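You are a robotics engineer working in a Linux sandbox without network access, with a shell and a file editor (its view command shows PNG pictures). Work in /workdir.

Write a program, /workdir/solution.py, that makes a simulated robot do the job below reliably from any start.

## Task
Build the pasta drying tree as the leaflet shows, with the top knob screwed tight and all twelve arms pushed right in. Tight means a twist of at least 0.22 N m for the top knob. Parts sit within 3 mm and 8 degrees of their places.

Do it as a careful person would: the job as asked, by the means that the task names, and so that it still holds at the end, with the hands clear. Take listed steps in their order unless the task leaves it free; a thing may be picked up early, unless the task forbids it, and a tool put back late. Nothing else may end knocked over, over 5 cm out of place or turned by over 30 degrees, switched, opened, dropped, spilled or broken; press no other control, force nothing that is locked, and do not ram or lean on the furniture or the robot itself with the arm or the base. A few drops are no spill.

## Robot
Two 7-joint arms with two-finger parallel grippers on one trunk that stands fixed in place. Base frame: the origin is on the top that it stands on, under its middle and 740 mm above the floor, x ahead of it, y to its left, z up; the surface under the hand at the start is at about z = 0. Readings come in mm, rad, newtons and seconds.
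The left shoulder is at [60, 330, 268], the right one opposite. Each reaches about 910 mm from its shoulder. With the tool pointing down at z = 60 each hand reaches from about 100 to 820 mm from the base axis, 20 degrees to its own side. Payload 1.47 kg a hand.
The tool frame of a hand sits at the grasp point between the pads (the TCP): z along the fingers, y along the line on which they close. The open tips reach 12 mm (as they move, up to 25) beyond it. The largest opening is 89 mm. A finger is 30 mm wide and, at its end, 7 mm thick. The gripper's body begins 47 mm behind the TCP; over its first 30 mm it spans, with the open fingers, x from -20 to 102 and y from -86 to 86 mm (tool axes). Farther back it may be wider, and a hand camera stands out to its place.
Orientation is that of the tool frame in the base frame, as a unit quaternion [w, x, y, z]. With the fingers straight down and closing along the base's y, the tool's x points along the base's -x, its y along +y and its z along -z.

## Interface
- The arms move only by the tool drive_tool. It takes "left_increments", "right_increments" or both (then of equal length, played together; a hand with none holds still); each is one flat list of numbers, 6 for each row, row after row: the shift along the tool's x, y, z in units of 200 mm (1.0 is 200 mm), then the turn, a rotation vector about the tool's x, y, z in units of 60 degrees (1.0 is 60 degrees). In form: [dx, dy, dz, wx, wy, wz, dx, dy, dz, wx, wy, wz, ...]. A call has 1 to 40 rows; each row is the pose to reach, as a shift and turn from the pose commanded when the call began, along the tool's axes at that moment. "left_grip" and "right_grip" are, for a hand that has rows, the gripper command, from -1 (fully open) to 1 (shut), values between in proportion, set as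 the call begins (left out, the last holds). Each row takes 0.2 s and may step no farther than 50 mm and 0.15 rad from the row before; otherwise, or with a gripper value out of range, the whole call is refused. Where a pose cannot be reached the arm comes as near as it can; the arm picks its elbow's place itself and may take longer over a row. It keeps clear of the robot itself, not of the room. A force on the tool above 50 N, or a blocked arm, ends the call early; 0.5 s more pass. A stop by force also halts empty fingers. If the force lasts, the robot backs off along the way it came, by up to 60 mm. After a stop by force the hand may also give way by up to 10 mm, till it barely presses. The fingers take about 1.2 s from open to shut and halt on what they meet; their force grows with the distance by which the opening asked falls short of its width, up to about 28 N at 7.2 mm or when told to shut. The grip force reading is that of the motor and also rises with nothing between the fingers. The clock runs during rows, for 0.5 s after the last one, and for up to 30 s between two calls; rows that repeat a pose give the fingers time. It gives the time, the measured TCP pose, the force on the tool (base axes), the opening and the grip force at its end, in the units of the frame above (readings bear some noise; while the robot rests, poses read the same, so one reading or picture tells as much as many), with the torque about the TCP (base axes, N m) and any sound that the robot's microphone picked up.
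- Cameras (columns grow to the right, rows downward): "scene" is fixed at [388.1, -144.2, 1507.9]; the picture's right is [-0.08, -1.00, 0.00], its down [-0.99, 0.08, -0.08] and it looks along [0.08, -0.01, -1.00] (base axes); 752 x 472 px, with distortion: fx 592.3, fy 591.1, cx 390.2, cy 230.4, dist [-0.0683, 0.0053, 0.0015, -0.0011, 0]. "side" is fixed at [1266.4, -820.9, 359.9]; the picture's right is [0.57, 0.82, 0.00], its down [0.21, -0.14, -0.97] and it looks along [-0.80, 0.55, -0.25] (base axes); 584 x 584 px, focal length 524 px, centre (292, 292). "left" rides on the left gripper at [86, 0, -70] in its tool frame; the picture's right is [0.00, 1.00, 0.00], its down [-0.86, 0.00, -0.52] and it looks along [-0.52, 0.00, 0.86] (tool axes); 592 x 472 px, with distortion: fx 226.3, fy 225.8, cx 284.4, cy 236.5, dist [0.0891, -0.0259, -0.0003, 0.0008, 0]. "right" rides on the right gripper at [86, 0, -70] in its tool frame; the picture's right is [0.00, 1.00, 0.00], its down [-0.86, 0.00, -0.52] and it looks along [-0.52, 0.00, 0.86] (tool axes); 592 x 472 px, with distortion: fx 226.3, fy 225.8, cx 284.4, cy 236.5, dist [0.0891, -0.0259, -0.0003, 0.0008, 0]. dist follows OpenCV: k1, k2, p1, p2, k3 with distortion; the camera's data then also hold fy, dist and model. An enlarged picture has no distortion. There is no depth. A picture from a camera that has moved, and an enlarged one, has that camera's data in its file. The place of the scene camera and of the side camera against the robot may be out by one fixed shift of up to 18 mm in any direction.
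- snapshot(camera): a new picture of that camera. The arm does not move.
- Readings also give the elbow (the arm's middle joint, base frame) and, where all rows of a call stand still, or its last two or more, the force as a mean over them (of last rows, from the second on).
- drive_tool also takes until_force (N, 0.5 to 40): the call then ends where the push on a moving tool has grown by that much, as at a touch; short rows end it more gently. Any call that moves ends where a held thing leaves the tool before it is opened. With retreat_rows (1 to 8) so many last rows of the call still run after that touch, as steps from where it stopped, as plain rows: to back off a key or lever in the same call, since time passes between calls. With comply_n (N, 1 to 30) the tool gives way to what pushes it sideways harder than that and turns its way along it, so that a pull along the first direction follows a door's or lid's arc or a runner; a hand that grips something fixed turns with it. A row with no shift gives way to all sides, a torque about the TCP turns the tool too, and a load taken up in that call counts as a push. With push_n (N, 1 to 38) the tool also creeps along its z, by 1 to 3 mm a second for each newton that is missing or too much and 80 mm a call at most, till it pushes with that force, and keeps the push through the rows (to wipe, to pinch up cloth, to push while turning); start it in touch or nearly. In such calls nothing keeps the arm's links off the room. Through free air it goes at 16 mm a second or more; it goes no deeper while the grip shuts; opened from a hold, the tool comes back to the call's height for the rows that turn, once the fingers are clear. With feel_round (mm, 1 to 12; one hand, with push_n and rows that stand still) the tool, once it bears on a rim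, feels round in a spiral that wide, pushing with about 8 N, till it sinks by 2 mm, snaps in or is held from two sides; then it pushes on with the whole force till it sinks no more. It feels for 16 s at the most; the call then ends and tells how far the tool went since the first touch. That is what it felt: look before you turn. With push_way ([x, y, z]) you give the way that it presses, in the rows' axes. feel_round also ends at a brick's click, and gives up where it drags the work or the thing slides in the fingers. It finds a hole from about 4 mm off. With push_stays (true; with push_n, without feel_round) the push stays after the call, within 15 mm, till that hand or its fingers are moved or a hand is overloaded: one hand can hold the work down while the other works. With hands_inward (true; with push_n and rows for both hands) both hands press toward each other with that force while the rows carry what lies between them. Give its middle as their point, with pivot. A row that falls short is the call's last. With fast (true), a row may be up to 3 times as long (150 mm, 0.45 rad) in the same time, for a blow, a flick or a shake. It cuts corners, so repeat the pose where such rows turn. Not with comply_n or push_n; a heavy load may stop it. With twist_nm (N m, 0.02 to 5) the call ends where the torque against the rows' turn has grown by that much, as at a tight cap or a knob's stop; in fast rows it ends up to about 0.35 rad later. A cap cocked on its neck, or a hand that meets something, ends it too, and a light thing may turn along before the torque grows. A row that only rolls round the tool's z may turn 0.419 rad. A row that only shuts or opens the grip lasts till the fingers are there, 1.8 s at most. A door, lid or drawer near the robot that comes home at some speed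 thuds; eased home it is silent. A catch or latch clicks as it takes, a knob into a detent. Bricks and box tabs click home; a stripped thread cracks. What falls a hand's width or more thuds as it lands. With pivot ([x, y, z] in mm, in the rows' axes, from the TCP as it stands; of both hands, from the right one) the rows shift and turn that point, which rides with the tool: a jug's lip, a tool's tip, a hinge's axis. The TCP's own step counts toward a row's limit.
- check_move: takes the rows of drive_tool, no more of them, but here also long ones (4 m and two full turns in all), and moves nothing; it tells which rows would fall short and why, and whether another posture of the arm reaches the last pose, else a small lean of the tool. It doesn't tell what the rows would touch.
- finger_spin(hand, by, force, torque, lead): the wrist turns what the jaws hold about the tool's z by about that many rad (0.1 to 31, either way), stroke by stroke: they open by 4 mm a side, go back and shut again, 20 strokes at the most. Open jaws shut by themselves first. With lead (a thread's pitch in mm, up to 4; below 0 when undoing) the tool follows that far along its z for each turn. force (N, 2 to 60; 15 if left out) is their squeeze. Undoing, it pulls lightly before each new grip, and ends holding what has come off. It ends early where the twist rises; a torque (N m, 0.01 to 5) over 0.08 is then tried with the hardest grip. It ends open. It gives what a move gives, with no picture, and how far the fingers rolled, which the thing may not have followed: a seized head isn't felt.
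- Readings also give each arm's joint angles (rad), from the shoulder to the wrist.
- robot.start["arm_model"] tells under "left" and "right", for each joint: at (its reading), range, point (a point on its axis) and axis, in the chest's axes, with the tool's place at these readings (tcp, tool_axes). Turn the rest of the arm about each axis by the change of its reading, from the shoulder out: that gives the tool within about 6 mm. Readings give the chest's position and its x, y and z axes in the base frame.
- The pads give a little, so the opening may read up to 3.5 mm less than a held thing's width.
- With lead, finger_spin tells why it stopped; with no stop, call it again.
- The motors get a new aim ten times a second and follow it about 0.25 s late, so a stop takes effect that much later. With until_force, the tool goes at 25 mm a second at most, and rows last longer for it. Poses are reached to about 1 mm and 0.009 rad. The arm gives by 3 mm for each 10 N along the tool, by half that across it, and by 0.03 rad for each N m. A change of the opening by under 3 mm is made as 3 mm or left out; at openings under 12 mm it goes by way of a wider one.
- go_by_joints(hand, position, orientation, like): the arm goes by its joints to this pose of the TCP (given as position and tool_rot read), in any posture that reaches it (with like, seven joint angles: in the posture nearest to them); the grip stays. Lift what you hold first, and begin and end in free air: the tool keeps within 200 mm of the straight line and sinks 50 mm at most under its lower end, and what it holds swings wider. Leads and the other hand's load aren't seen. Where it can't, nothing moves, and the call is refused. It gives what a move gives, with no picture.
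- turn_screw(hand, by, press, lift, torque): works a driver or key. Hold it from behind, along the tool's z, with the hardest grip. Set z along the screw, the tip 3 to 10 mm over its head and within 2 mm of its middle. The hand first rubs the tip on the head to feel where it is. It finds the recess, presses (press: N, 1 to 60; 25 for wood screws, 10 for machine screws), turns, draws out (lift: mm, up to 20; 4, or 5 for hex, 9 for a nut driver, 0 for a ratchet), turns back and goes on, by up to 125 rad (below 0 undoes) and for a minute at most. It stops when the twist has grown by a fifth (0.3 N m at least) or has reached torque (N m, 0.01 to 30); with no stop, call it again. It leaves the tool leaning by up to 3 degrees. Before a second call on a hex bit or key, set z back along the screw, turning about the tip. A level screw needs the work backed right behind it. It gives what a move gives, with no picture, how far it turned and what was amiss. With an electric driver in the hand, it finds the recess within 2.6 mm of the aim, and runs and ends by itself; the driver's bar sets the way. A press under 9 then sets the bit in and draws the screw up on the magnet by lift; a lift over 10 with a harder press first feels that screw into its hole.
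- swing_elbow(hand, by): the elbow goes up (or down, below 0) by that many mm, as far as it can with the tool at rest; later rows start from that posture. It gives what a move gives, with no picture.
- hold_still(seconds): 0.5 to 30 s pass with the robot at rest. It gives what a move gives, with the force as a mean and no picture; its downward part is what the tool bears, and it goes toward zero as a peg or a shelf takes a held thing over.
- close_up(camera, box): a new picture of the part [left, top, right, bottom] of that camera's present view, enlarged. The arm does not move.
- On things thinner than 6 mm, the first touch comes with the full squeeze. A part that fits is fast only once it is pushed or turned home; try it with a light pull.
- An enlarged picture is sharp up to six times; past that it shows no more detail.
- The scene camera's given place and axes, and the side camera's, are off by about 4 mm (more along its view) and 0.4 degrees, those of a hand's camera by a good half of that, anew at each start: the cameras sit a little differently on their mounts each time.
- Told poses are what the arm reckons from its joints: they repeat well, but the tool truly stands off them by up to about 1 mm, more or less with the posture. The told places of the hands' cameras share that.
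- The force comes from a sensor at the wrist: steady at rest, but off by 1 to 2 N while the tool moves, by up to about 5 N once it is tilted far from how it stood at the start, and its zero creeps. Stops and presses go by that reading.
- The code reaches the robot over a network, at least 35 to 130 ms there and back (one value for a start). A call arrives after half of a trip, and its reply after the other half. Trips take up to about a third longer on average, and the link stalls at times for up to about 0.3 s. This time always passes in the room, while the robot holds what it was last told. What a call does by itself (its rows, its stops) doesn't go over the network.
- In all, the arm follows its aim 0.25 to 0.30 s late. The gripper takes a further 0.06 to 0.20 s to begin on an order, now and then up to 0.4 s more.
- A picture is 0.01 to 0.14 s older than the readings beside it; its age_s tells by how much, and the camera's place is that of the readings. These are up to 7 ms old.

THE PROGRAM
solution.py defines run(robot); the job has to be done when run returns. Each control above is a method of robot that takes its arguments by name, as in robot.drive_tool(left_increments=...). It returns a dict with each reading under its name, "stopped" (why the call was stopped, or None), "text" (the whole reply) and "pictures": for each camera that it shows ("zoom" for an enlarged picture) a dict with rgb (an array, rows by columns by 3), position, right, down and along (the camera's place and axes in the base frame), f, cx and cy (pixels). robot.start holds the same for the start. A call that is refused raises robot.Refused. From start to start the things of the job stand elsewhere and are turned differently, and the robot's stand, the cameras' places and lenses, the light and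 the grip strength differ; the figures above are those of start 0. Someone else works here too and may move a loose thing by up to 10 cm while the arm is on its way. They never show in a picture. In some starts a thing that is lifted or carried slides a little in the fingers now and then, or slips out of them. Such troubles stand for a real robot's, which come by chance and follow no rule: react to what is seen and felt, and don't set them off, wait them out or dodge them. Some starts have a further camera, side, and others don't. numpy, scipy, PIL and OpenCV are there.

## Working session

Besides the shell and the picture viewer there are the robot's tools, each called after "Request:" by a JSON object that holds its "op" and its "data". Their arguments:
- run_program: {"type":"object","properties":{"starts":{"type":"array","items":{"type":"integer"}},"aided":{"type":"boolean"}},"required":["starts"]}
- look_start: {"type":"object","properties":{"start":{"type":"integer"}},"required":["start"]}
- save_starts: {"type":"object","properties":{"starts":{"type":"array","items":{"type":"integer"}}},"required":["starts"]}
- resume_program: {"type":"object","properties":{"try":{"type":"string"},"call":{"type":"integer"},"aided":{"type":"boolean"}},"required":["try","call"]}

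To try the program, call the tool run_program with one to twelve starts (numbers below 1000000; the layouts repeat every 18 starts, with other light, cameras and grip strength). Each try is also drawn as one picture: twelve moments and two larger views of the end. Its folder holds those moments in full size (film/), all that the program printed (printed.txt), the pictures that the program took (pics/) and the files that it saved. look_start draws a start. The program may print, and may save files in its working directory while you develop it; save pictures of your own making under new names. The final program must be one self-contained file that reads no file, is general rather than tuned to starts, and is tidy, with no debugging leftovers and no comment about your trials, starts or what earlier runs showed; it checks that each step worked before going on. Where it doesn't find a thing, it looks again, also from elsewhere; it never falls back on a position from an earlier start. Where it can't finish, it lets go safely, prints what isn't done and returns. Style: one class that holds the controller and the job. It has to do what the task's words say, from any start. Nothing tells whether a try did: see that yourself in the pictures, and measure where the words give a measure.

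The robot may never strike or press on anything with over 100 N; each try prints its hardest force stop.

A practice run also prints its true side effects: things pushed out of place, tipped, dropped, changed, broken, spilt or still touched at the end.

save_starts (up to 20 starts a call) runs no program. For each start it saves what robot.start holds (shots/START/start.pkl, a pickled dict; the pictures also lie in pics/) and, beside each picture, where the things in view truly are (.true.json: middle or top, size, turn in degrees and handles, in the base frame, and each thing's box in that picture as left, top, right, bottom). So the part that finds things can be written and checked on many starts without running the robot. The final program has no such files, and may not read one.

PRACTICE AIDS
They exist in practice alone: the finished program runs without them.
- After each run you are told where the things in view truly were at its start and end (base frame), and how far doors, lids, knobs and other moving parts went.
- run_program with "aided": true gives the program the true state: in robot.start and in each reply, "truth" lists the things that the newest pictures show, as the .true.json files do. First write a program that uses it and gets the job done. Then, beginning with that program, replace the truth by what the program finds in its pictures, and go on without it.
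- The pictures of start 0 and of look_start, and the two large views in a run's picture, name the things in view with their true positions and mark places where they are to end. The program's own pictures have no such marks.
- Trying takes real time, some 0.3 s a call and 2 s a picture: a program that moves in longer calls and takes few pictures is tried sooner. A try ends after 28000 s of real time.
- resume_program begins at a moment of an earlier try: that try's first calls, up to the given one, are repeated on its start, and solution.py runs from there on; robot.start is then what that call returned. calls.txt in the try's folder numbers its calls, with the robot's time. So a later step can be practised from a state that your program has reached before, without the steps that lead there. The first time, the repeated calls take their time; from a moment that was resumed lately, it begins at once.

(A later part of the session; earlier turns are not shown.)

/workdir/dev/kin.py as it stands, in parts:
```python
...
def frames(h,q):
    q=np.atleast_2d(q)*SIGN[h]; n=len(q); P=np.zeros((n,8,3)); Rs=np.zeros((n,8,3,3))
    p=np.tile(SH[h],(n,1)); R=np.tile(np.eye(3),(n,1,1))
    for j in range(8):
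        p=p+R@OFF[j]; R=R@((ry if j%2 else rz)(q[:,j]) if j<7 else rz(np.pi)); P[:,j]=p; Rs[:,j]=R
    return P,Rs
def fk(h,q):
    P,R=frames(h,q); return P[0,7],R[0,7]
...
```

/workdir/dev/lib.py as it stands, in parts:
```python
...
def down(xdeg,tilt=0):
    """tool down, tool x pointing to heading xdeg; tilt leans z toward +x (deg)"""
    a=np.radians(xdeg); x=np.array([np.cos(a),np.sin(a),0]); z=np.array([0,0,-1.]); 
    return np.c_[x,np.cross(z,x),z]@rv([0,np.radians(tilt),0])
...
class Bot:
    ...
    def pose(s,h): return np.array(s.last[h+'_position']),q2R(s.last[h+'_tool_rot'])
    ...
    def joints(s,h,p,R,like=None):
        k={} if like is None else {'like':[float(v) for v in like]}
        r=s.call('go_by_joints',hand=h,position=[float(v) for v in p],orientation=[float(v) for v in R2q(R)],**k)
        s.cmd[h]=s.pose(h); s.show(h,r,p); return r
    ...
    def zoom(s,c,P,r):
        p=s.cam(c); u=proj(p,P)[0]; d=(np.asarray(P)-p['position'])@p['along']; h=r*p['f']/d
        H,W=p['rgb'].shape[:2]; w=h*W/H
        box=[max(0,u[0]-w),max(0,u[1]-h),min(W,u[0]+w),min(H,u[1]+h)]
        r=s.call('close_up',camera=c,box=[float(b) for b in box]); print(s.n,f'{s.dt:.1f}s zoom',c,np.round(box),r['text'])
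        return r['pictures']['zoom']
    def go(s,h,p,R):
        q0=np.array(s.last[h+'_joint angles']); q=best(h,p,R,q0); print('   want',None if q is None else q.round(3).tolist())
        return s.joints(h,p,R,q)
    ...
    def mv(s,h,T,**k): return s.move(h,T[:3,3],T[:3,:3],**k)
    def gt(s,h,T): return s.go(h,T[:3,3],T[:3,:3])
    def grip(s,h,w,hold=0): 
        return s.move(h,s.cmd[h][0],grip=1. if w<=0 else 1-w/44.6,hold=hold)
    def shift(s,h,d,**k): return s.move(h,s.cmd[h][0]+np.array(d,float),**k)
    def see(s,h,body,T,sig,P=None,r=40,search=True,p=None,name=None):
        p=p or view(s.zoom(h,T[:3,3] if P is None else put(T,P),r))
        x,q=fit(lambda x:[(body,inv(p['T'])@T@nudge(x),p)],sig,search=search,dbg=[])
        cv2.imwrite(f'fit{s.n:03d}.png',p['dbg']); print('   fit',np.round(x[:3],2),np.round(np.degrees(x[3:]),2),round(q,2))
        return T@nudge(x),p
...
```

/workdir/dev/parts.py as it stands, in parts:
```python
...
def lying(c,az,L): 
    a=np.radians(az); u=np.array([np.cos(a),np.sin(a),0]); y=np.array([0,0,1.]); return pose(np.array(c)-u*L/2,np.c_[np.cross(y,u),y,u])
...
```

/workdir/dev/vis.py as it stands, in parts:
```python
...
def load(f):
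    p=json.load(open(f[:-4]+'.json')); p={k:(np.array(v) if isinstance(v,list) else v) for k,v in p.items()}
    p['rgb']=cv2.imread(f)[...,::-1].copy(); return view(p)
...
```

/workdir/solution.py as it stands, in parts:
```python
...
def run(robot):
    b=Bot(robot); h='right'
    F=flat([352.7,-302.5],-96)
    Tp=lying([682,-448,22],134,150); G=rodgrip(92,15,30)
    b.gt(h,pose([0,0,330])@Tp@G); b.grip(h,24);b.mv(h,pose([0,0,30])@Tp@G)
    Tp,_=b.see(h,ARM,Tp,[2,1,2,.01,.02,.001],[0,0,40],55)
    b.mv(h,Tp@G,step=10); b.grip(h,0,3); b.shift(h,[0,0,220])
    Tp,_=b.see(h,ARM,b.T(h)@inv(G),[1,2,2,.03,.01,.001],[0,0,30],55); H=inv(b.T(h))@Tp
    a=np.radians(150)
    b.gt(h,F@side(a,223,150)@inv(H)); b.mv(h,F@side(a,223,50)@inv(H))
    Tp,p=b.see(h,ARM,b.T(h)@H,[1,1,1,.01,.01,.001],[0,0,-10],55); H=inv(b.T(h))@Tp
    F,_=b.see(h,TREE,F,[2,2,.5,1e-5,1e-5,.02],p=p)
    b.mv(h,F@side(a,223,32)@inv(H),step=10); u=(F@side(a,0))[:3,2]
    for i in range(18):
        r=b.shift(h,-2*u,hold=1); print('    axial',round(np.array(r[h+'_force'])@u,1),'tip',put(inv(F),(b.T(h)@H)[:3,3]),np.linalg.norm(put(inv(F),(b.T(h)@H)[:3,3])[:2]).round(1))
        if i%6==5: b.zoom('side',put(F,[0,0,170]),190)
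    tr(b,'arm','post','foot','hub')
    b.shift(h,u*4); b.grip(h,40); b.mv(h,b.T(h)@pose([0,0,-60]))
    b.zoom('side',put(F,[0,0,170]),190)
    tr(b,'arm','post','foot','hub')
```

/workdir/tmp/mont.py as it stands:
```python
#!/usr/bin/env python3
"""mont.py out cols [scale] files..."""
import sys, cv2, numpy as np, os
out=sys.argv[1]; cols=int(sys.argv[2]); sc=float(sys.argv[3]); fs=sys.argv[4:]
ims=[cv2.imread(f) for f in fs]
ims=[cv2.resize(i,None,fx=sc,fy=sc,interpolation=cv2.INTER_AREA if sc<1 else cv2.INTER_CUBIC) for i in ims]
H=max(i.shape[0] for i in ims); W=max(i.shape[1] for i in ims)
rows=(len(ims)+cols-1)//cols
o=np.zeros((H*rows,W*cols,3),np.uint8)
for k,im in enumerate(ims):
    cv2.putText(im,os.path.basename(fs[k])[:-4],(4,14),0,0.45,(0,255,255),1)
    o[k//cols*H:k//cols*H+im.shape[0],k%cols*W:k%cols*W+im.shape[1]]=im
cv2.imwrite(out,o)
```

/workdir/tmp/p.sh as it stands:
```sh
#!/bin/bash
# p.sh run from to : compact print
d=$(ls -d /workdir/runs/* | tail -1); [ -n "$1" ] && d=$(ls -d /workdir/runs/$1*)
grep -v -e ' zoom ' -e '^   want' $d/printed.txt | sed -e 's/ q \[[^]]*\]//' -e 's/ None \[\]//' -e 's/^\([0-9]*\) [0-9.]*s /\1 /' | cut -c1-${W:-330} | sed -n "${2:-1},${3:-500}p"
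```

```bash
cd /workdir; tail -4 runs/007_start12/calls.txt; cat > tmp/show.py <<'E'
import glob,json,os,sys
d=sorted(glob.glob('/workdir/runs/*'))[-1]
side=[f for f in sorted(glob.glob(d+'/pics/*zoom.png')) if json.load(open(f[:-4]+'.json'))['position'][0]>900]
os.system(f"python3 /workdir/tmp/mont.py /workdir/tmp/a.png 4 {sys.argv[1]} {' '.join(sorted(glob.glob(d+'/fit*.png')))} {' '.join(side)}")
E
python3 tmp/show.py 0.6; W=190 tmp/p.sh
```

```text
178 358.4 s close_up
179 359.4 s drive_tool
180 359.4 s snapshot
181 360.5 s hold_still
1 t=361.4 right [670.5, -436.4, 367.0] aim [ 670.2 -435.8  367. ] F [-0.5, -0.7, -0.6] T [0.03, -0.09, 0.07] op 51.9 0.1
2 t=362.8 right [669.5, -435.9, 366.6] aim [ 670.5 -436.4  367. ] F [-0.4, -0.3, -0.8] T [-0.01, -0.08, 0.05] op 24.0 0.0
3 t=365.0 right [669.7, -435.3, 67.3] aim [ 670.2 -435.8   67. ] F [0.4, -0.3, -0.4] T [-0.01, 0.02, 0.01] op 24.0 0.1
   fit [-0.57  0.71  0.48] [-0.28  0.46  0.  ] 0.91
5 t=366.4 right [669.6, -434.6, 38.3] aim [ 669.8 -435.6   38.2] F [-0.8, -0.5, -0.9] T [0.0, -0.14, 0.08] op 24.0 0.1
6 t=368.4 right [669.3, -435.0, 38.0] aim [ 669.8 -435.6   38.2] F [-0.6, -0.2, -0.9] T [-0.04, -0.11, 0.05] op 12.0 27.8
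7 t=370.2 right [669.0, -434.6, 258.0] aim [ 669.8 -435.6  258.2] F [-0.2, -0.5, -0.6] T [0.03, -0.04, 0.05] op 12.0 27.6
   fit [ 0.52  1.02 -0.33] [-0.81 -0.1   0.  ] 0.8
9 t=372.8 right [495.5, -106.5, 236.0] aim [ 495.5 -106.5  235.7] F [-0.3, -1.1, -0.5] T [0.12, -0.03, -0.03] op 12.0 27.7
10 t=374.1 right [436.2, -187.1, 235.2] aim [ 436.8 -187.4  235.7] F [-0.5, -1.0, -0.6] T [0.09, -0.03, -0.01] op 12.0 27.7
   fit [-0.33  0.25 -0.84] [ 0.   -0.02 -0.  ] 0.67
   fit [ 1.61 -1.18  0.01] [ 0.   -0.    0.29] 0.65
12 t=375.3 right [424.0, -202.0, 234.9] aim [ 424.5 -202.2  235.4] F [-0.7, -0.5, -0.3] T [0.04, -0.06, 0.03] op 12.0 28.4
13 t=376.3 right [422.5, -203.3, 235.1] aim [ 423.3 -203.8  235.4] F [-0.7, -0.7, 0.1] T [0.1, -0.1, 0.02] op 12.0 28.2
    axial -1.0 tip [-26.38  14.15 222.6 ] 29.9
14 t=377.3 right [422.1, -205.3, 234.8] aim [ 422.2 -205.4  235.4] F [-0.3, -0.9, -0.3] T [0.12, -0.04, -0.02] op 12.0 28.2
    axial -0.9 tip [-24.35  13.96 222.3 ] 28.1
15 t=378.3 right [420.8, -206.9, 234.9] aim [ 421.  -207.   235.4] F [-0.2, -0.5, -0.5] T [0.1, -0.04, 0.0] op 12.0 27.9
    axial -0.5 tip [-22.63  12.82 222.4 ] 26.0
16 t=379.3 right [419.8, -207.6, 235.1] aim [ 419.8 -208.7  235.4] F [0.6, 0.9, 0.1] T [0.07, -0.07, 0.02] op 12.0 28.1
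    axial 1.1 tip [-21.83  11.9  222.6 ] 24.9
17 t=380.3 right [418.9, -208.8, 235.6] aim [ 418.7 -210.3  235.4] F [1.1, 2.0, -0.1] T [0.12, -0.14, 0.04] op 12.0 28.1
    axial 2.3 tip [-20.59  11.09 222.89] 23.4
18 t=381.3 right [418.1, -210.0, 235.8] aim [ 417.5 -211.9  235.4] F [2.4, 3.8, -0.2] T [0.13, -0.1, 0.01] op 12.0 28.0
    axial 4.5 tip [-19.29  10.54 222.83] 22.0
20 t=382.4 right [417.6, -211.1, 236.0] aim [ 416.3 -213.5  235.4] F [2.6, 4.3, 1.1] T [0.04, -0.07, 0.02] op 12.0 28.1
    axial 5.0 tip [-18.1   10.16 223.27] 20.8
21 t=383.4 right [416.4, -212.5, 236.3] aim [ 415.2 -215.2  235.4] F [3.0, 4.3, 0.9] T [0.01, 0.0, 0.01] op 12.0 28.0
    axial 5.2 tip [-16.59   9.11 223.57] 18.9
22 t=384.4 right [415.5, -214.0, 236.5] aim [ 414.  -216.8  235.4] F [3.1, 4.4, 1.2] T [0.0, 0.0, 0.01] op 12.0 27.8
    axial 5.4 tip [-15.01   8.36 223.77] 17.2
23 t=385.4 right [413.8, -216.0, 236.9] aim [ 412.8 -218.4  235.4] F [2.8, 3.8, 1.0] T [0.07, 0.0, -0.03] op 12.0 27.8
    axial 4.7 tip [-12.8    6.94 224.22] 14.6
24 t=386.4 right [412.9, -217.6, 236.9] aim [ 411.7 -220.   235.4] F [2.8, 4.0, 1.3] T [0.06, 0.01, -0.03] op 12.0 28.0
    axial 4.9 tip [-11.12   6.2  224.22] 12.7
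25 t=387.4 right [411.8, -219.2, 236.8] aim [ 410.5 -221.7  235.4] F [2.9, 3.9, 0.9] T [0.05, 0.02, -0.05] op 12.0 28.0
    axial 4.9 tip [ -9.42   5.26 224.12] 10.8
27 t=388.5 right [410.7, -220.9, 236.5] aim [ 409.3 -223.3  235.4] F [2.7, 4.0, 0.9] T [0.01, 0.01, -0.01] op 12.0 27.5
    axial 4.8 tip [ -7.62   4.34 223.82] 8.8
28 t=389.5 right [409.5, -222.4, 237.1] aim [ 408.2 -224.9  235.4] F [3.0, 4.3, 1.9] T [-0.03, 0.05, -0.02] op 12.0 27.6
    axial 5.2 tip [ -5.96   3.3  224.66] 6.8
29 t=390.5 right [408.8, -223.6, 236.8] aim [ 407.  -226.5  235.4] F [3.2, 4.6, 2.5] T [-0.14, 0.11, 0.0] op 12.0 27.9
    axial 5.6 tip [ -4.77   2.55 224.54] 5.4
30 t=391.5 right [407.0, -225.6, 237.6] aim [ 405.8 -228.2  235.4] F [2.8, 4.0, 2.3] T [-0.09, 0.06, 0.01] op 12.0 27.5
    axial 4.9 tip [ -2.6    0.96 225.34] 2.8
31 t=392.5 right [406.2, -226.8, 237.3] aim [ 404.7 -229.8  235.4] F [2.6, 4.6, 2.2] T [-0.14, 0.06, 0.0] op 12.0 28.1
    axial 5.3 tip [ -1.33   0.28 225.04] 1.4
32 t=393.5 right [404.9, -228.5, 236.8] aim [ 403.5 -231.4  235.4] F [3.0, 3.8, 2.3] T [-0.08, 0.09, 0.0] op 12.0 27.7
    axial 4.8 tip [  0.49  -0.84 224.54] 1.0
[('marble foot', [351.0, -305.0, 30.0], -66.0, 6), ('beech post', [339.0, -321.0, 164.0], -126.0, 8), ('cherry hub', [333.0, -328.0, 229.0], -126.0, 8), ('drying arm', [394.0, -243.0, 221.0]
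36 t=395.5 right [406.4, -226.0, 235.9] aim [ 405.8 -228.2  235.4] F [2.5, 2.8, -0.1] T [0.16, -0.11, 0.02] op 12.0 28.0
37 t=397.4 right [405.9, -225.8, 235.9] aim [ 405.8 -228.2  235.4] F [-0.7, -0.5, -0.2] T [0.04, -0.07, 0.03] op 39.6 0.1
38 t=398.4 right [423.9, -200.1, 287.1] aim [ 423.6 -200.8  287.5] F [-0.7, -0.9, -0.2] T [0.1, -0.08, 0.01] op 39.6 0.2
[('marble foot', [353.0, -303.0, 22.0], -66.0, 0), ('beech post', [353.0, -303.0, 157.0], -126.0, 0), ('cherry hub', [353.0, -304.0, 223.0], -126.0, 0), ('walnut hub', [353.0, -304.0, 271.0]
```

```bash
cd /workdir; python3 - <<'E'
s=open('solution.py').read()
s=s.replace("    Tp=lying(","""    a=np.radians(115); z=-np.array([np.cos(a),np.sin(a),0]); x=np.array([0,0,-1.]); L=pose(put(F,[0,0,165]),np.c_[x,np.cross(z,x),z])@pose([0,0,-3])
    b.gt('left',L@pose([0,0,-120])); b.grip('left',60); b.mv('left',L@pose([0,0,-30]))
    F,_=b.see('left',TREE,F,[2,2,.5,1e-5,1e-5,.02],[0,0,170],70); L[:3,3]=put(F,[0,0,165])-3*z
    b.mv('left',L,step=10); b.grip('left',0,3)
    Tp=lying(""",1)
s=s.replace("print('    axial',","print('    L',r['left_position'],r['left_force'],'axial',")
s=s.replace("range(18)","range(20)").replace("i%6==5","i%5==4")
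s=s.replace("b.shift(h,u*4); b.grip","b.shift(h,u*10); b.grip")
open('solution.py','w').write(s)
E
```

```text
(no output)
```

Request:
{"op": "resume_program", "data": {"try": "007_start12", "call": 179, "aided": true}}

```text
start 12: the program crashed; ended at 359 s after 1 calls; force stops 0; side effects: none; picture: runs/009_start12/film.png
truly, at the start (base frame, mm): marble foot middle [353.0, -303.0, 22.0], turned -66.0 degrees; beech post middle [551.0, -92.0, 30.0], turned 39.0 degrees; noodle wand middle [521.0, -139.0, 21.0], turned 39.0 degrees; beech spacer middle [402.0, -65.0, 10.0], turned -24.0 degrees; cherry hub middle [525.0, -379.0, 14.0], turned -145.0 degrees; drying arm middle [805.0, -262.0, 6.0], turned 131.0 degrees; drying arm middle [760.0, -372.0, 22.0], turned 134.0 degrees; drying arm middle [733.0, -398.0, 22.0], turned 134.0 degrees; drying arm middle [707.0, -423.0, 22.0], turned 134.0 degrees; drying arm middle [682.0, -448.0, 22.0], turned 134.0 degrees; drying arm middle [656.0, -473.0, 22.0], turned 134.0 degrees; walnut hub middle [584.0, -522.0, 14.0], turned -37.0 degrees; drying arm middle [259.0, 68.0, 22.0], turned 135.0 degrees; drying arm middle [233.0, 43.0, 22.0], turned 135.0 degrees; drying arm middle [207.0, 17.0, 22.0], turned 135.0 degrees; drying arm middle [181.0, -8.0, 22.0], turned 135.0 degrees
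truly, at the end (base frame, mm): marble foot middle [353.0, -303.0, 22.0], turned -66.0 degrees; beech post middle [353.0, -303.0, 157.0], turned -126.0 degrees; noodle wand middle [347.0, -364.0, 108.0], turned 165.0 degrees; beech spacer middle [353.0, -303.0, 247.0], turned 0.0 degrees; cherry hub middle [353.0, -303.0, 223.0], turned -126.0 degrees; drying arm middle [805.0, -262.0, 6.0], turned 131.0 degrees; drying arm middle [760.0, -372.0, 22.0], turned 134.0 degrees; drying arm middle [733.0, -398.0, 22.0], turned 134.0 degrees; drying arm middle [707.0, -423.0, 22.0], turned 134.0 degrees; drying arm middle [682.0, -448.0, 22.0], turned 134.0 degrees; drying arm middle [656.0, -473.0, 22.0], turned 134.0 degrees; walnut hub middle [353.0, -303.0, 271.0], turned -6.0 degrees; drying arm middle [259.0, 68.0, 22.0], turned 135.0 degrees; drying arm middle [233.0, 43.0, 22.0], turned 135.0 degrees; drying arm middle [207.0, 17.0, 22.0], turned 135.0 degrees; drying arm middle [181.0, -8.0, 22.0], turned 135.0 degrees
   want [-0.625, -1.031, 1.903, 2.462, -2.877, 1.072, 0.856]
Traceback (most recent call last):
  File "solution.py", line 10, in run
    b.gt('left',L@pose([0,0,-120])); b.grip('left',60); b.mv('left',L@pose([0,0,-30]))
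    ~~~~^^^^^^^^^^^^^^^^^^^^^^^^^^^
  File "/workdir/dev/lib.py", line 84, in gt
    def gt(s,h,T): return s.go(h,T[:3,3],T[:3,:3])
                          ~~~~^^^^^^^^^^^^^^^^^^^^
  File "/workdir/dev/lib.py", line 77, in go
    return s.joints(h,p,R,q)
           ~~~~~~~~^^^^^^^^^
  File "/workdir/dev/lib.py", line 60, in joints
    r=s.call('go_by_joints',hand=h,position=[float(v) for v in p],orientation=[float(v) for v in R2q(R)],**k)
  File "/workdir/dev/lib.py", line 26, in call
    t=time.time(); r=getattr(s.r,name)(**k); s.n+=1
                     ~~~~~~~~~~~~~~~~~^^^^^
Refused: it found no way there; nothing moved
```

```bash
cd /workdir; python3 tmp/show.py 0.6; W=250 tmp/p.sh | grep -v "^[0-9]* t=.*right.*\]* op [0-9. ]*$"
```

```text
Traceback (most recent call last):
  File "solution.py", line 10, in run
    b.gt('left',L@pose([0,0,-120])); b.grip('left',60); b.mv('left',L@pose([0,0,-30]))
    ~~~~^^^^^^^^^^^^^^^^^^^^^^^^^^^
  File "/workdir/dev/lib.py", line 84, in gt
    def gt(s,h,T): return s.go(h,T[:3,3],T[:3,:3])
                          ~~~~^^^^^^^^^^^^^^^^^^^^
  File "/workdir/dev/lib.py", line 77, in go
    return s.joints(h,p,R,q)
           ~~~~~~~~^^^^^^^^^
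  File "/workdir/dev/lib.py", line 60, in joints
    r=s.call('go_by_joints',hand=h,position=[float(v) for v in p],orientation=[float(v) for v in R2q(R)],**k)
  File "/workdir/dev/lib.py", line 26, in call
    t=time.time(); r=getattr(s.r,name)(**k); s.n+=1
                     ~~~~~~~~~~~~~~~~~^^^^^
Refused: it found no way there; nothing movedTraceback (most recent call last):
  File "/workdir/tmp/mont.py", line 7, in <module>
    H=max(i.shape[0] for i in ims); W=max(i.shape[1] for i in ims)
ValueError: max() iterable argument is empty
```

View /workdir/tmp/a.png

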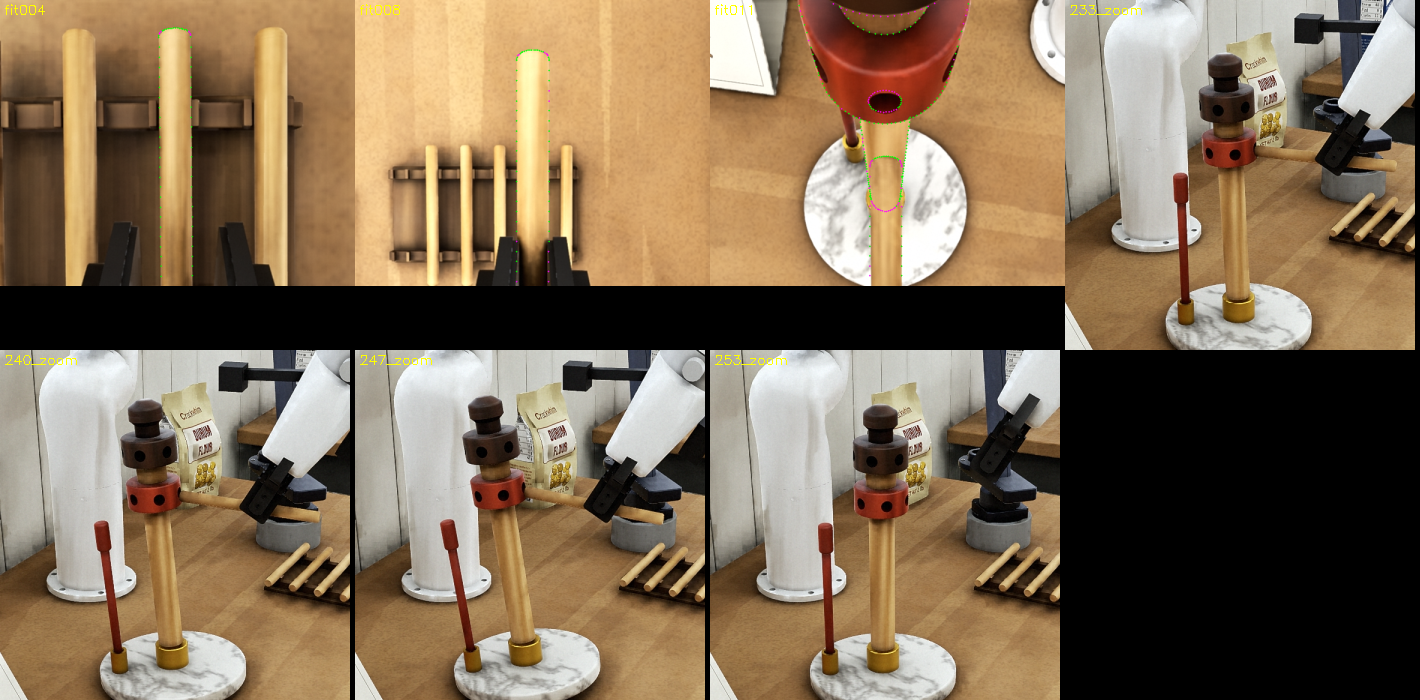

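```bash
cd /workdir; python3 - <<'E'
s=open('dev/lib.py').read()
s=s.replace("        return s.joints(h,p,R,q)\n","""        n=int(np.ceil(np.abs(q-q0).max()/1.0)); P=frames(h,q0+np.linspace(0,1,12)[:,None]*(q-q0))[0][:,7]; print('   path z',P[:,2].round())
        for i in range(1,n):
            qi=q0+(q-q0)*i/n; s.joints(h,*fk(h,qi),qi)
        return s.joints(h,p,R,q)
""")
open('dev/lib.py','w').write(s)
s=open('solution.py').read()
s=s.replace("    b.gt('left',L@pose([0,0,-120]));","    b.go('right',[560,-400,350],down(-45)); b.gt('left',pose([0,0,120])@L@pose([0,0,-120])); b.mv('left',L@pose([0,0,-120]));")
open('solution.py','w').write(s)
E
```

```text
(no output)
```

Request:
{"op": "resume_program", "data": {"try": "007_start12", "call": 179, "aided": true}}

```text
start 12: the program ran to its end; ended at 418 s after 55 calls; force stops 0; side effects: pt post is still touched; picture: runs/010_start12/film.png
truly, at the start (base frame, mm): marble foot middle [353.0, -303.0, 22.0], turned -66.0 degrees; beech post middle [551.0, -92.0, 30.0], turned 39.0 degrees; noodle wand middle [521.0, -139.0, 21.0], turned 39.0 degrees; beech spacer middle [402.0, -65.0, 10.0], turned -24.0 degrees; cherry hub middle [525.0, -379.0, 14.0], turned -145.0 degrees; drying arm middle [805.0, -262.0, 6.0], turned 131.0 degrees; drying arm middle [760.0, -372.0, 22.0], turned 134.0 degrees; drying arm middle [733.0, -398.0, 22.0], turned 134.0 degrees; drying arm middle [707.0, -423.0, 22.0], turned 134.0 degrees; drying arm middle [682.0, -448.0, 22.0], turned 134.0 degrees; drying arm middle [656.0, -473.0, 22.0], turned 134.0 degrees; walnut hub middle [584.0, -522.0, 14.0], turned -37.0 degrees; drying arm middle [259.0, 68.0, 22.0], turned 135.0 degrees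; drying arm middle [233.0, 43.0, 22.0], turned 135.0 degrees; drying arm middle [207.0, 17.0, 22.0], turned 135.0 degrees; drying arm middle [181.0, -8.0, 22.0], turned 135.0 degrees
truly, at the end (base frame, mm): marble foot middle [350.0, -304.0, 22.0], turned -66.0 degrees; beech post middle [352.0, -304.0, 157.0], turned -126.0 degrees; noodle wand middle [344.0, -366.0, 108.0], turned 164.0 degrees; beech spacer middle [352.0, -304.0, 247.0], turned 0.0 degrees; cherry hub middle [352.0, -304.0, 223.0], turned -126.0 degrees; drying arm middle [805.0, -262.0, 6.0], turned 131.0 degrees; drying arm middle [759.0, -372.0, 22.0], turned 134.0 degrees; drying arm middle [733.0, -398.0, 22.0], turned 134.0 degrees; drying arm middle [707.0, -423.0, 22.0], turned 134.0 degrees; drying arm middle [407.0, -225.0, 218.0], turned 56.0 degrees; drying arm middle [656.0, -474.0, 22.0], turned 134.0 degrees; walnut hub middle [352.0, -303.0, 271.0], turned -7.0 degrees; drying arm middle [259.0, 68.0, 22.0], turned 135.0 degrees; drying arm middle [233.0, 43.0, 22.0], turned 135.0 degrees; drying arm middle [207.0, 17.0, 22.0], turned 135.0 degrees; drying arm middle [181.0, -8.0, 22.0], turned 135.0 degrees
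.023, 0.021, -0.56, 1.983, -0.229, 1.607, 2.686] None []
    L [343.1, -303.2, 165.5] [-7.0, -15.3, 1.2] axial 21.3 tip [-10.46   4.1  225.92] 11.2
43 2.7s t=409.0 right [407.8, -220.7, 239.8] aim [ 402.7 -231.8  234.8] F [13.7, 17.8, 0.6] T [0.35, -0.28, 0.08] op 12.0 27.8 q [1.025, 0.014, -0.56, 1.988, -0.232, 1.606, 2.688] None []
    L [342.6, -303.4, 165.7] [-7.6, -16.1, 1.3] axial 22.4 tip [ -9.75   3.83 225.74] 10.5
44 2.6s t=410.0 right [406.7, -221.9, 240.6] aim [ 401.5 -233.5  234.8] F [14.1, 19.2, 0.5] T [0.43, -0.32, 0.03] op 12.0 28.1 q [1.023, 0.007, -0.56, 1.993, -0.236, 1.606, 2.688] None []
    L [341.8, -304.3, 165.9] [-8.0, -18.0, 1.4] axial 23.8 tip [ -8.51   2.82 226.34] 9.0
45 2.3s t=411.0 right [406.0, -222.6, 240.9] aim [ 400.4 -235.1  234.8] F [14.7, 20.8, 2.4] T [0.4, -0.33, 0.04] op 12.0 27.8 q [1.023, 0.002, -0.559, 1.998, -0.237, 1.606, 2.69] None []
    L [341.3, -304.7, 166.0] [-8.6, -18.9, 1.3] axial 25.5 tip [ -7.75   2.18 226.64] 8.0
46 2.4s t=412.0 right [405.1, -223.7, 241.4] aim [ 399.2 -236.7  234.8] F [15.6, 21.6, 2.8] T [0.38, -0.26, 0.01] op 12.0 28.0 q [1.023, -0.005, -0.559, 2.002, -0.241, 1.606, 2.691] None []
    L [341.0, -305.0, 165.9] [-8.6, -20.0, 1.4] axial 26.6 tip [ -6.57   1.38 227.14] 6.7
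47 0.8s zoom side [192. 137. 371. 316.] 3.25 times; it has an f, cx and cy of its own
[('marble foot', [350.0, -305.0, 24.0], -66.0, 1), ('beech post', [344.0, -311.0, 159.0], -127.0, 4), ('cherry hub', [341.0, -314.0, 225.0], -127.0, 4), ('drying arm', [397.0, -236.0, 226.0], 55.0, 8), ('walnut hub', [338.0, -316.0, 273.0], -8.0, 4)]
50 1.9s t=414.1 right [407.9, -220.5, 238.2] aim [ 405.  -228.6  234.8] F [10.4, 12.6, -0.1] T [0.31, -0.18, 0.08] op 12.0 27.5 q [1.019, 0.026, -0.559, 1.983, -0.229, 1.611, 2.684] None []
51 2.9s t=415.5 right [404.0, -227.9, 235.4] aim [ 405.  -228.6  234.8] F [-0.3, -0.6, -0.3] T [0.05, -0.02, 0.0] op 39.6 0.0 q [1.016, 0.023, -0.562, 1.998, -0.236, 1.616, 2.688] None []
52 2.2s t=416.5 right [422.7, -202.4, 288.0] aim [ 422.4 -202.6  286.6] F [-0.3, -0.6, 0.0] T [0.06, -0.04, 0.0] op 39.6 0.1 q [1.007, 0.106, -0.545, 1.761, -0.192, 1.78, 2.644] None []
53 0.8s zoom side [192. 137. 371. 316.] 3.25 times; it has an f, cx and cy of its own
[('marble foot', [350.0, -304.0, 22.0], -66.0, 0), ('beech post', [352.0, -304.0, 157.0], -126.0, 1), ('cherry hub', [352.0, -304.0, 223.0], -126.0, 1), ('drying arm', [407.0, -225.0, 218.0], 56.0, 9), ('walnut hub', [352.0, -303.0, 271.0], -7.0, 1)]
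```

```bash
cd /workdir; python3 tmp/show.py 0.6; W=250 tmp/p.sh | grep -v "^[0-9]* t=.*right.*\]* op [0-9. ]*$"
```

```text
   path z [381. 385. 388. 389. 389. 388. 386. 381. 376. 369. 360. 350.]
   path z [300. 284. 267. 248. 231. 217. 208. 208. 217. 235. 259. 285.]
2 t=363.0 left [469.1, 133.8, 236.7] aim [468.7 133.8 236.5] F [-0.6, 0.1, 0.0] T [-0.02, -0.09, 0.0] op 88.8 0.1
3 t=364.9 left [429.8, -105.1, 210.2] aim [ 430.6 -104.8  210. ] F [-0.7, -1.0, -0.1] T [0.07, -0.06, 0.1] op 88.8 0.0
4 t=366.9 left [300.8, -191.3, 285.6] aim [ 300.7 -191.   285. ] F [-0.2, -0.3, 0.2] T [0.04, 0.01, 0.05] op 88.8 0.1
5 t=368.3 left [299.9, -191.1, 164.3] aim [ 300.7 -191.   165. ] F [-0.2, -0.5, 0.2] T [0.04, 0.03, 0.05] op 88.8 0.1
6 t=369.7 left [300.8, -190.4, 164.2] aim [ 300.7 -191.   165. ] F [-0.2, -0.4, 0.5] T [0.08, 0.04, 0.06] op 60.0 0.0
7 t=370.9 left [338.5, -272.8, 164.3] aim [ 338.8 -272.6  165. ] F [-0.4, -0.5, 0.6] T [0.1, 0.04, 0.09] op 60.0 0.1
   fit [-2.16 -2.22 -0.23] [0.   0.   0.35] 0.75
9 t=372.2 left [349.4, -297.0, 164.4] aim [ 349.5 -297.4  164.8] F [-0.7, -0.4, 0.4] T [0.07, 0.04, 0.12] op 60.0 0.1
10 t=374.4 left [349.4, -296.8, 164.4] aim [ 349.5 -297.4  164.8] F [0.0, -0.4, 1.0] T [0.08, 0.03, 0.09] op 27.6 28.4
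   path z [350. 349. 349. 350. 351. 352. 354. 356. 358. 361. 364. 367.]
   fit [-0.42  0.38  0.5 ] [-0.15  0.51  0.  ] 0.84
   fit [0.69 1.06 1.94] [-1.17 -0.09  0.  ] 0.82
   path z [258. 245. 234. 225. 217. 212. 210. 210. 213. 218. 225. 235.]
   fit [-0.16  0.35 -1.09] [-0.04  0.15  0.  ] 0.88
   fit [4.43 0.39 0.31] [0.  0.  0.5] 0.49
    L [349.4, -296.9, 164.4] [-0.2, -0.2, 0.8] axial -0.8 tip [-26.22  13.8  223.79] 29.6
    L [348.8, -297.3, 164.4] [-1.3, -1.7, 1.2] axial 1.6 tip [-25.04  12.83 224.26] 28.1
    L [349.5, -296.6, 164.2] [-1.1, -0.1, 0.8] axial -0.9 tip [-22.71  12.5  224.44] 25.9
    L [349.2, -296.9, 164.3] [-1.2, -0.3, 0.8] axial -0.3 tip [-21.22  11.56 224.26] 24.2
    L [348.7, -297.3, 164.2] [-2.3, -1.6, 1.0] axial 1.9 tip [-20.41  10.92 224.79] 23.1
    L [348.2, -297.7, 164.4] [-2.7, -2.9, 1.4] axial 4.9 tip [-19.38  10.22 224.63] 21.9
    L [347.8, -298.1, 164.5] [-3.4, -3.7, 1.4] axial 6.3 tip [-18.74   9.44 224.71] 21.0
    L [347.3, -298.8, 164.2] [-3.5, -4.7, 1.2] axial 7.9 tip [-18.01   9.01 224.98] 20.1
    L [346.9, -299.2, 164.2] [-4.0, -5.6, 1.1] axial 10.2 tip [-17.23   8.17 225.08] 19.1
    L [346.6, -299.7, 164.7] [-4.2, -7.0, 1.1] axial 12.1 tip [-16.38   8.07 225.22] 18.3
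    L [346.2, -300.1, 164.6] [-4.2, -8.5, 0.9] axial 14.2 tip [-15.41   7.29 225.  ] 17.0
    L [345.5, -300.9, 164.7] [-5.0, -10.1, 0.8] axial 15.5 tip [-14.41   6.76 225.43] 15.9
    L [345.1, -301.3, 164.8] [-5.1, -11.0, 0.9] axial 16.8 tip [-13.71   6.11 225.25] 15.0
    L [344.6, -302.0, 165.0] [-5.7, -13.0, 0.8] axial 18.9 tip [-12.26   5.57 225.37] 13.5
    L [343.8, -302.5, 165.3] [-5.9, -14.3, 0.9] axial 20.2 tip [-11.51   5.07 225.51] 12.6
    L [343.1, -303.2, 165.5] [-7.0, -15.3, 1.2] axial 21.3 tip [-10.46   4.1  225.92] 11.2
    L [342.6, -303.4, 165.7] [-7.6, -16.1, 1.3] axial 22.4 tip [ -9.75   3.83 225.74] 10.5
    L [341.8, -304.3, 165.9] [-8.0, -18.0, 1.4] axial 23.8 tip [ -8.51   2.82 226.34] 9.0
    L [341.3, -304.7, 166.0] [-8.6, -18.9, 1.3] axial 25.5 tip [ -7.75   2.18 226.64] 8.0
    L [341.0, -305.0, 165.9] [-8.6, -20.0, 1.4] axial 26.6 tip [ -6.57   1.38 227.14] 6.7
[('marble foot', [350.0, -305.0, 24.0], -66.0, 1), ('beech post', [344.0, -311.0, 159.0], -127.0, 4), ('cherry hub', [341.0, -314.0, 225.0], -127.0, 4), ('drying arm', [397.0, -236.0, 226.0], 55.0, 8), ('walnut hub', [338.0, -316.0, 273.0], -8.0, 4)]
[('marble foot', [350.0, -304.0, 22.0], -66.0, 0), ('beech post', [352.0, -304.0, 157.0], -126.0, 1), ('cherry hub', [352.0, -304.0, 223.0], -126.0, 1), ('drying arm', [407.0, -225.0, 218.0], 56.0, 9), ('walnut hub', [352.0, -303.0, 271.0], -7.0, 1)]
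```

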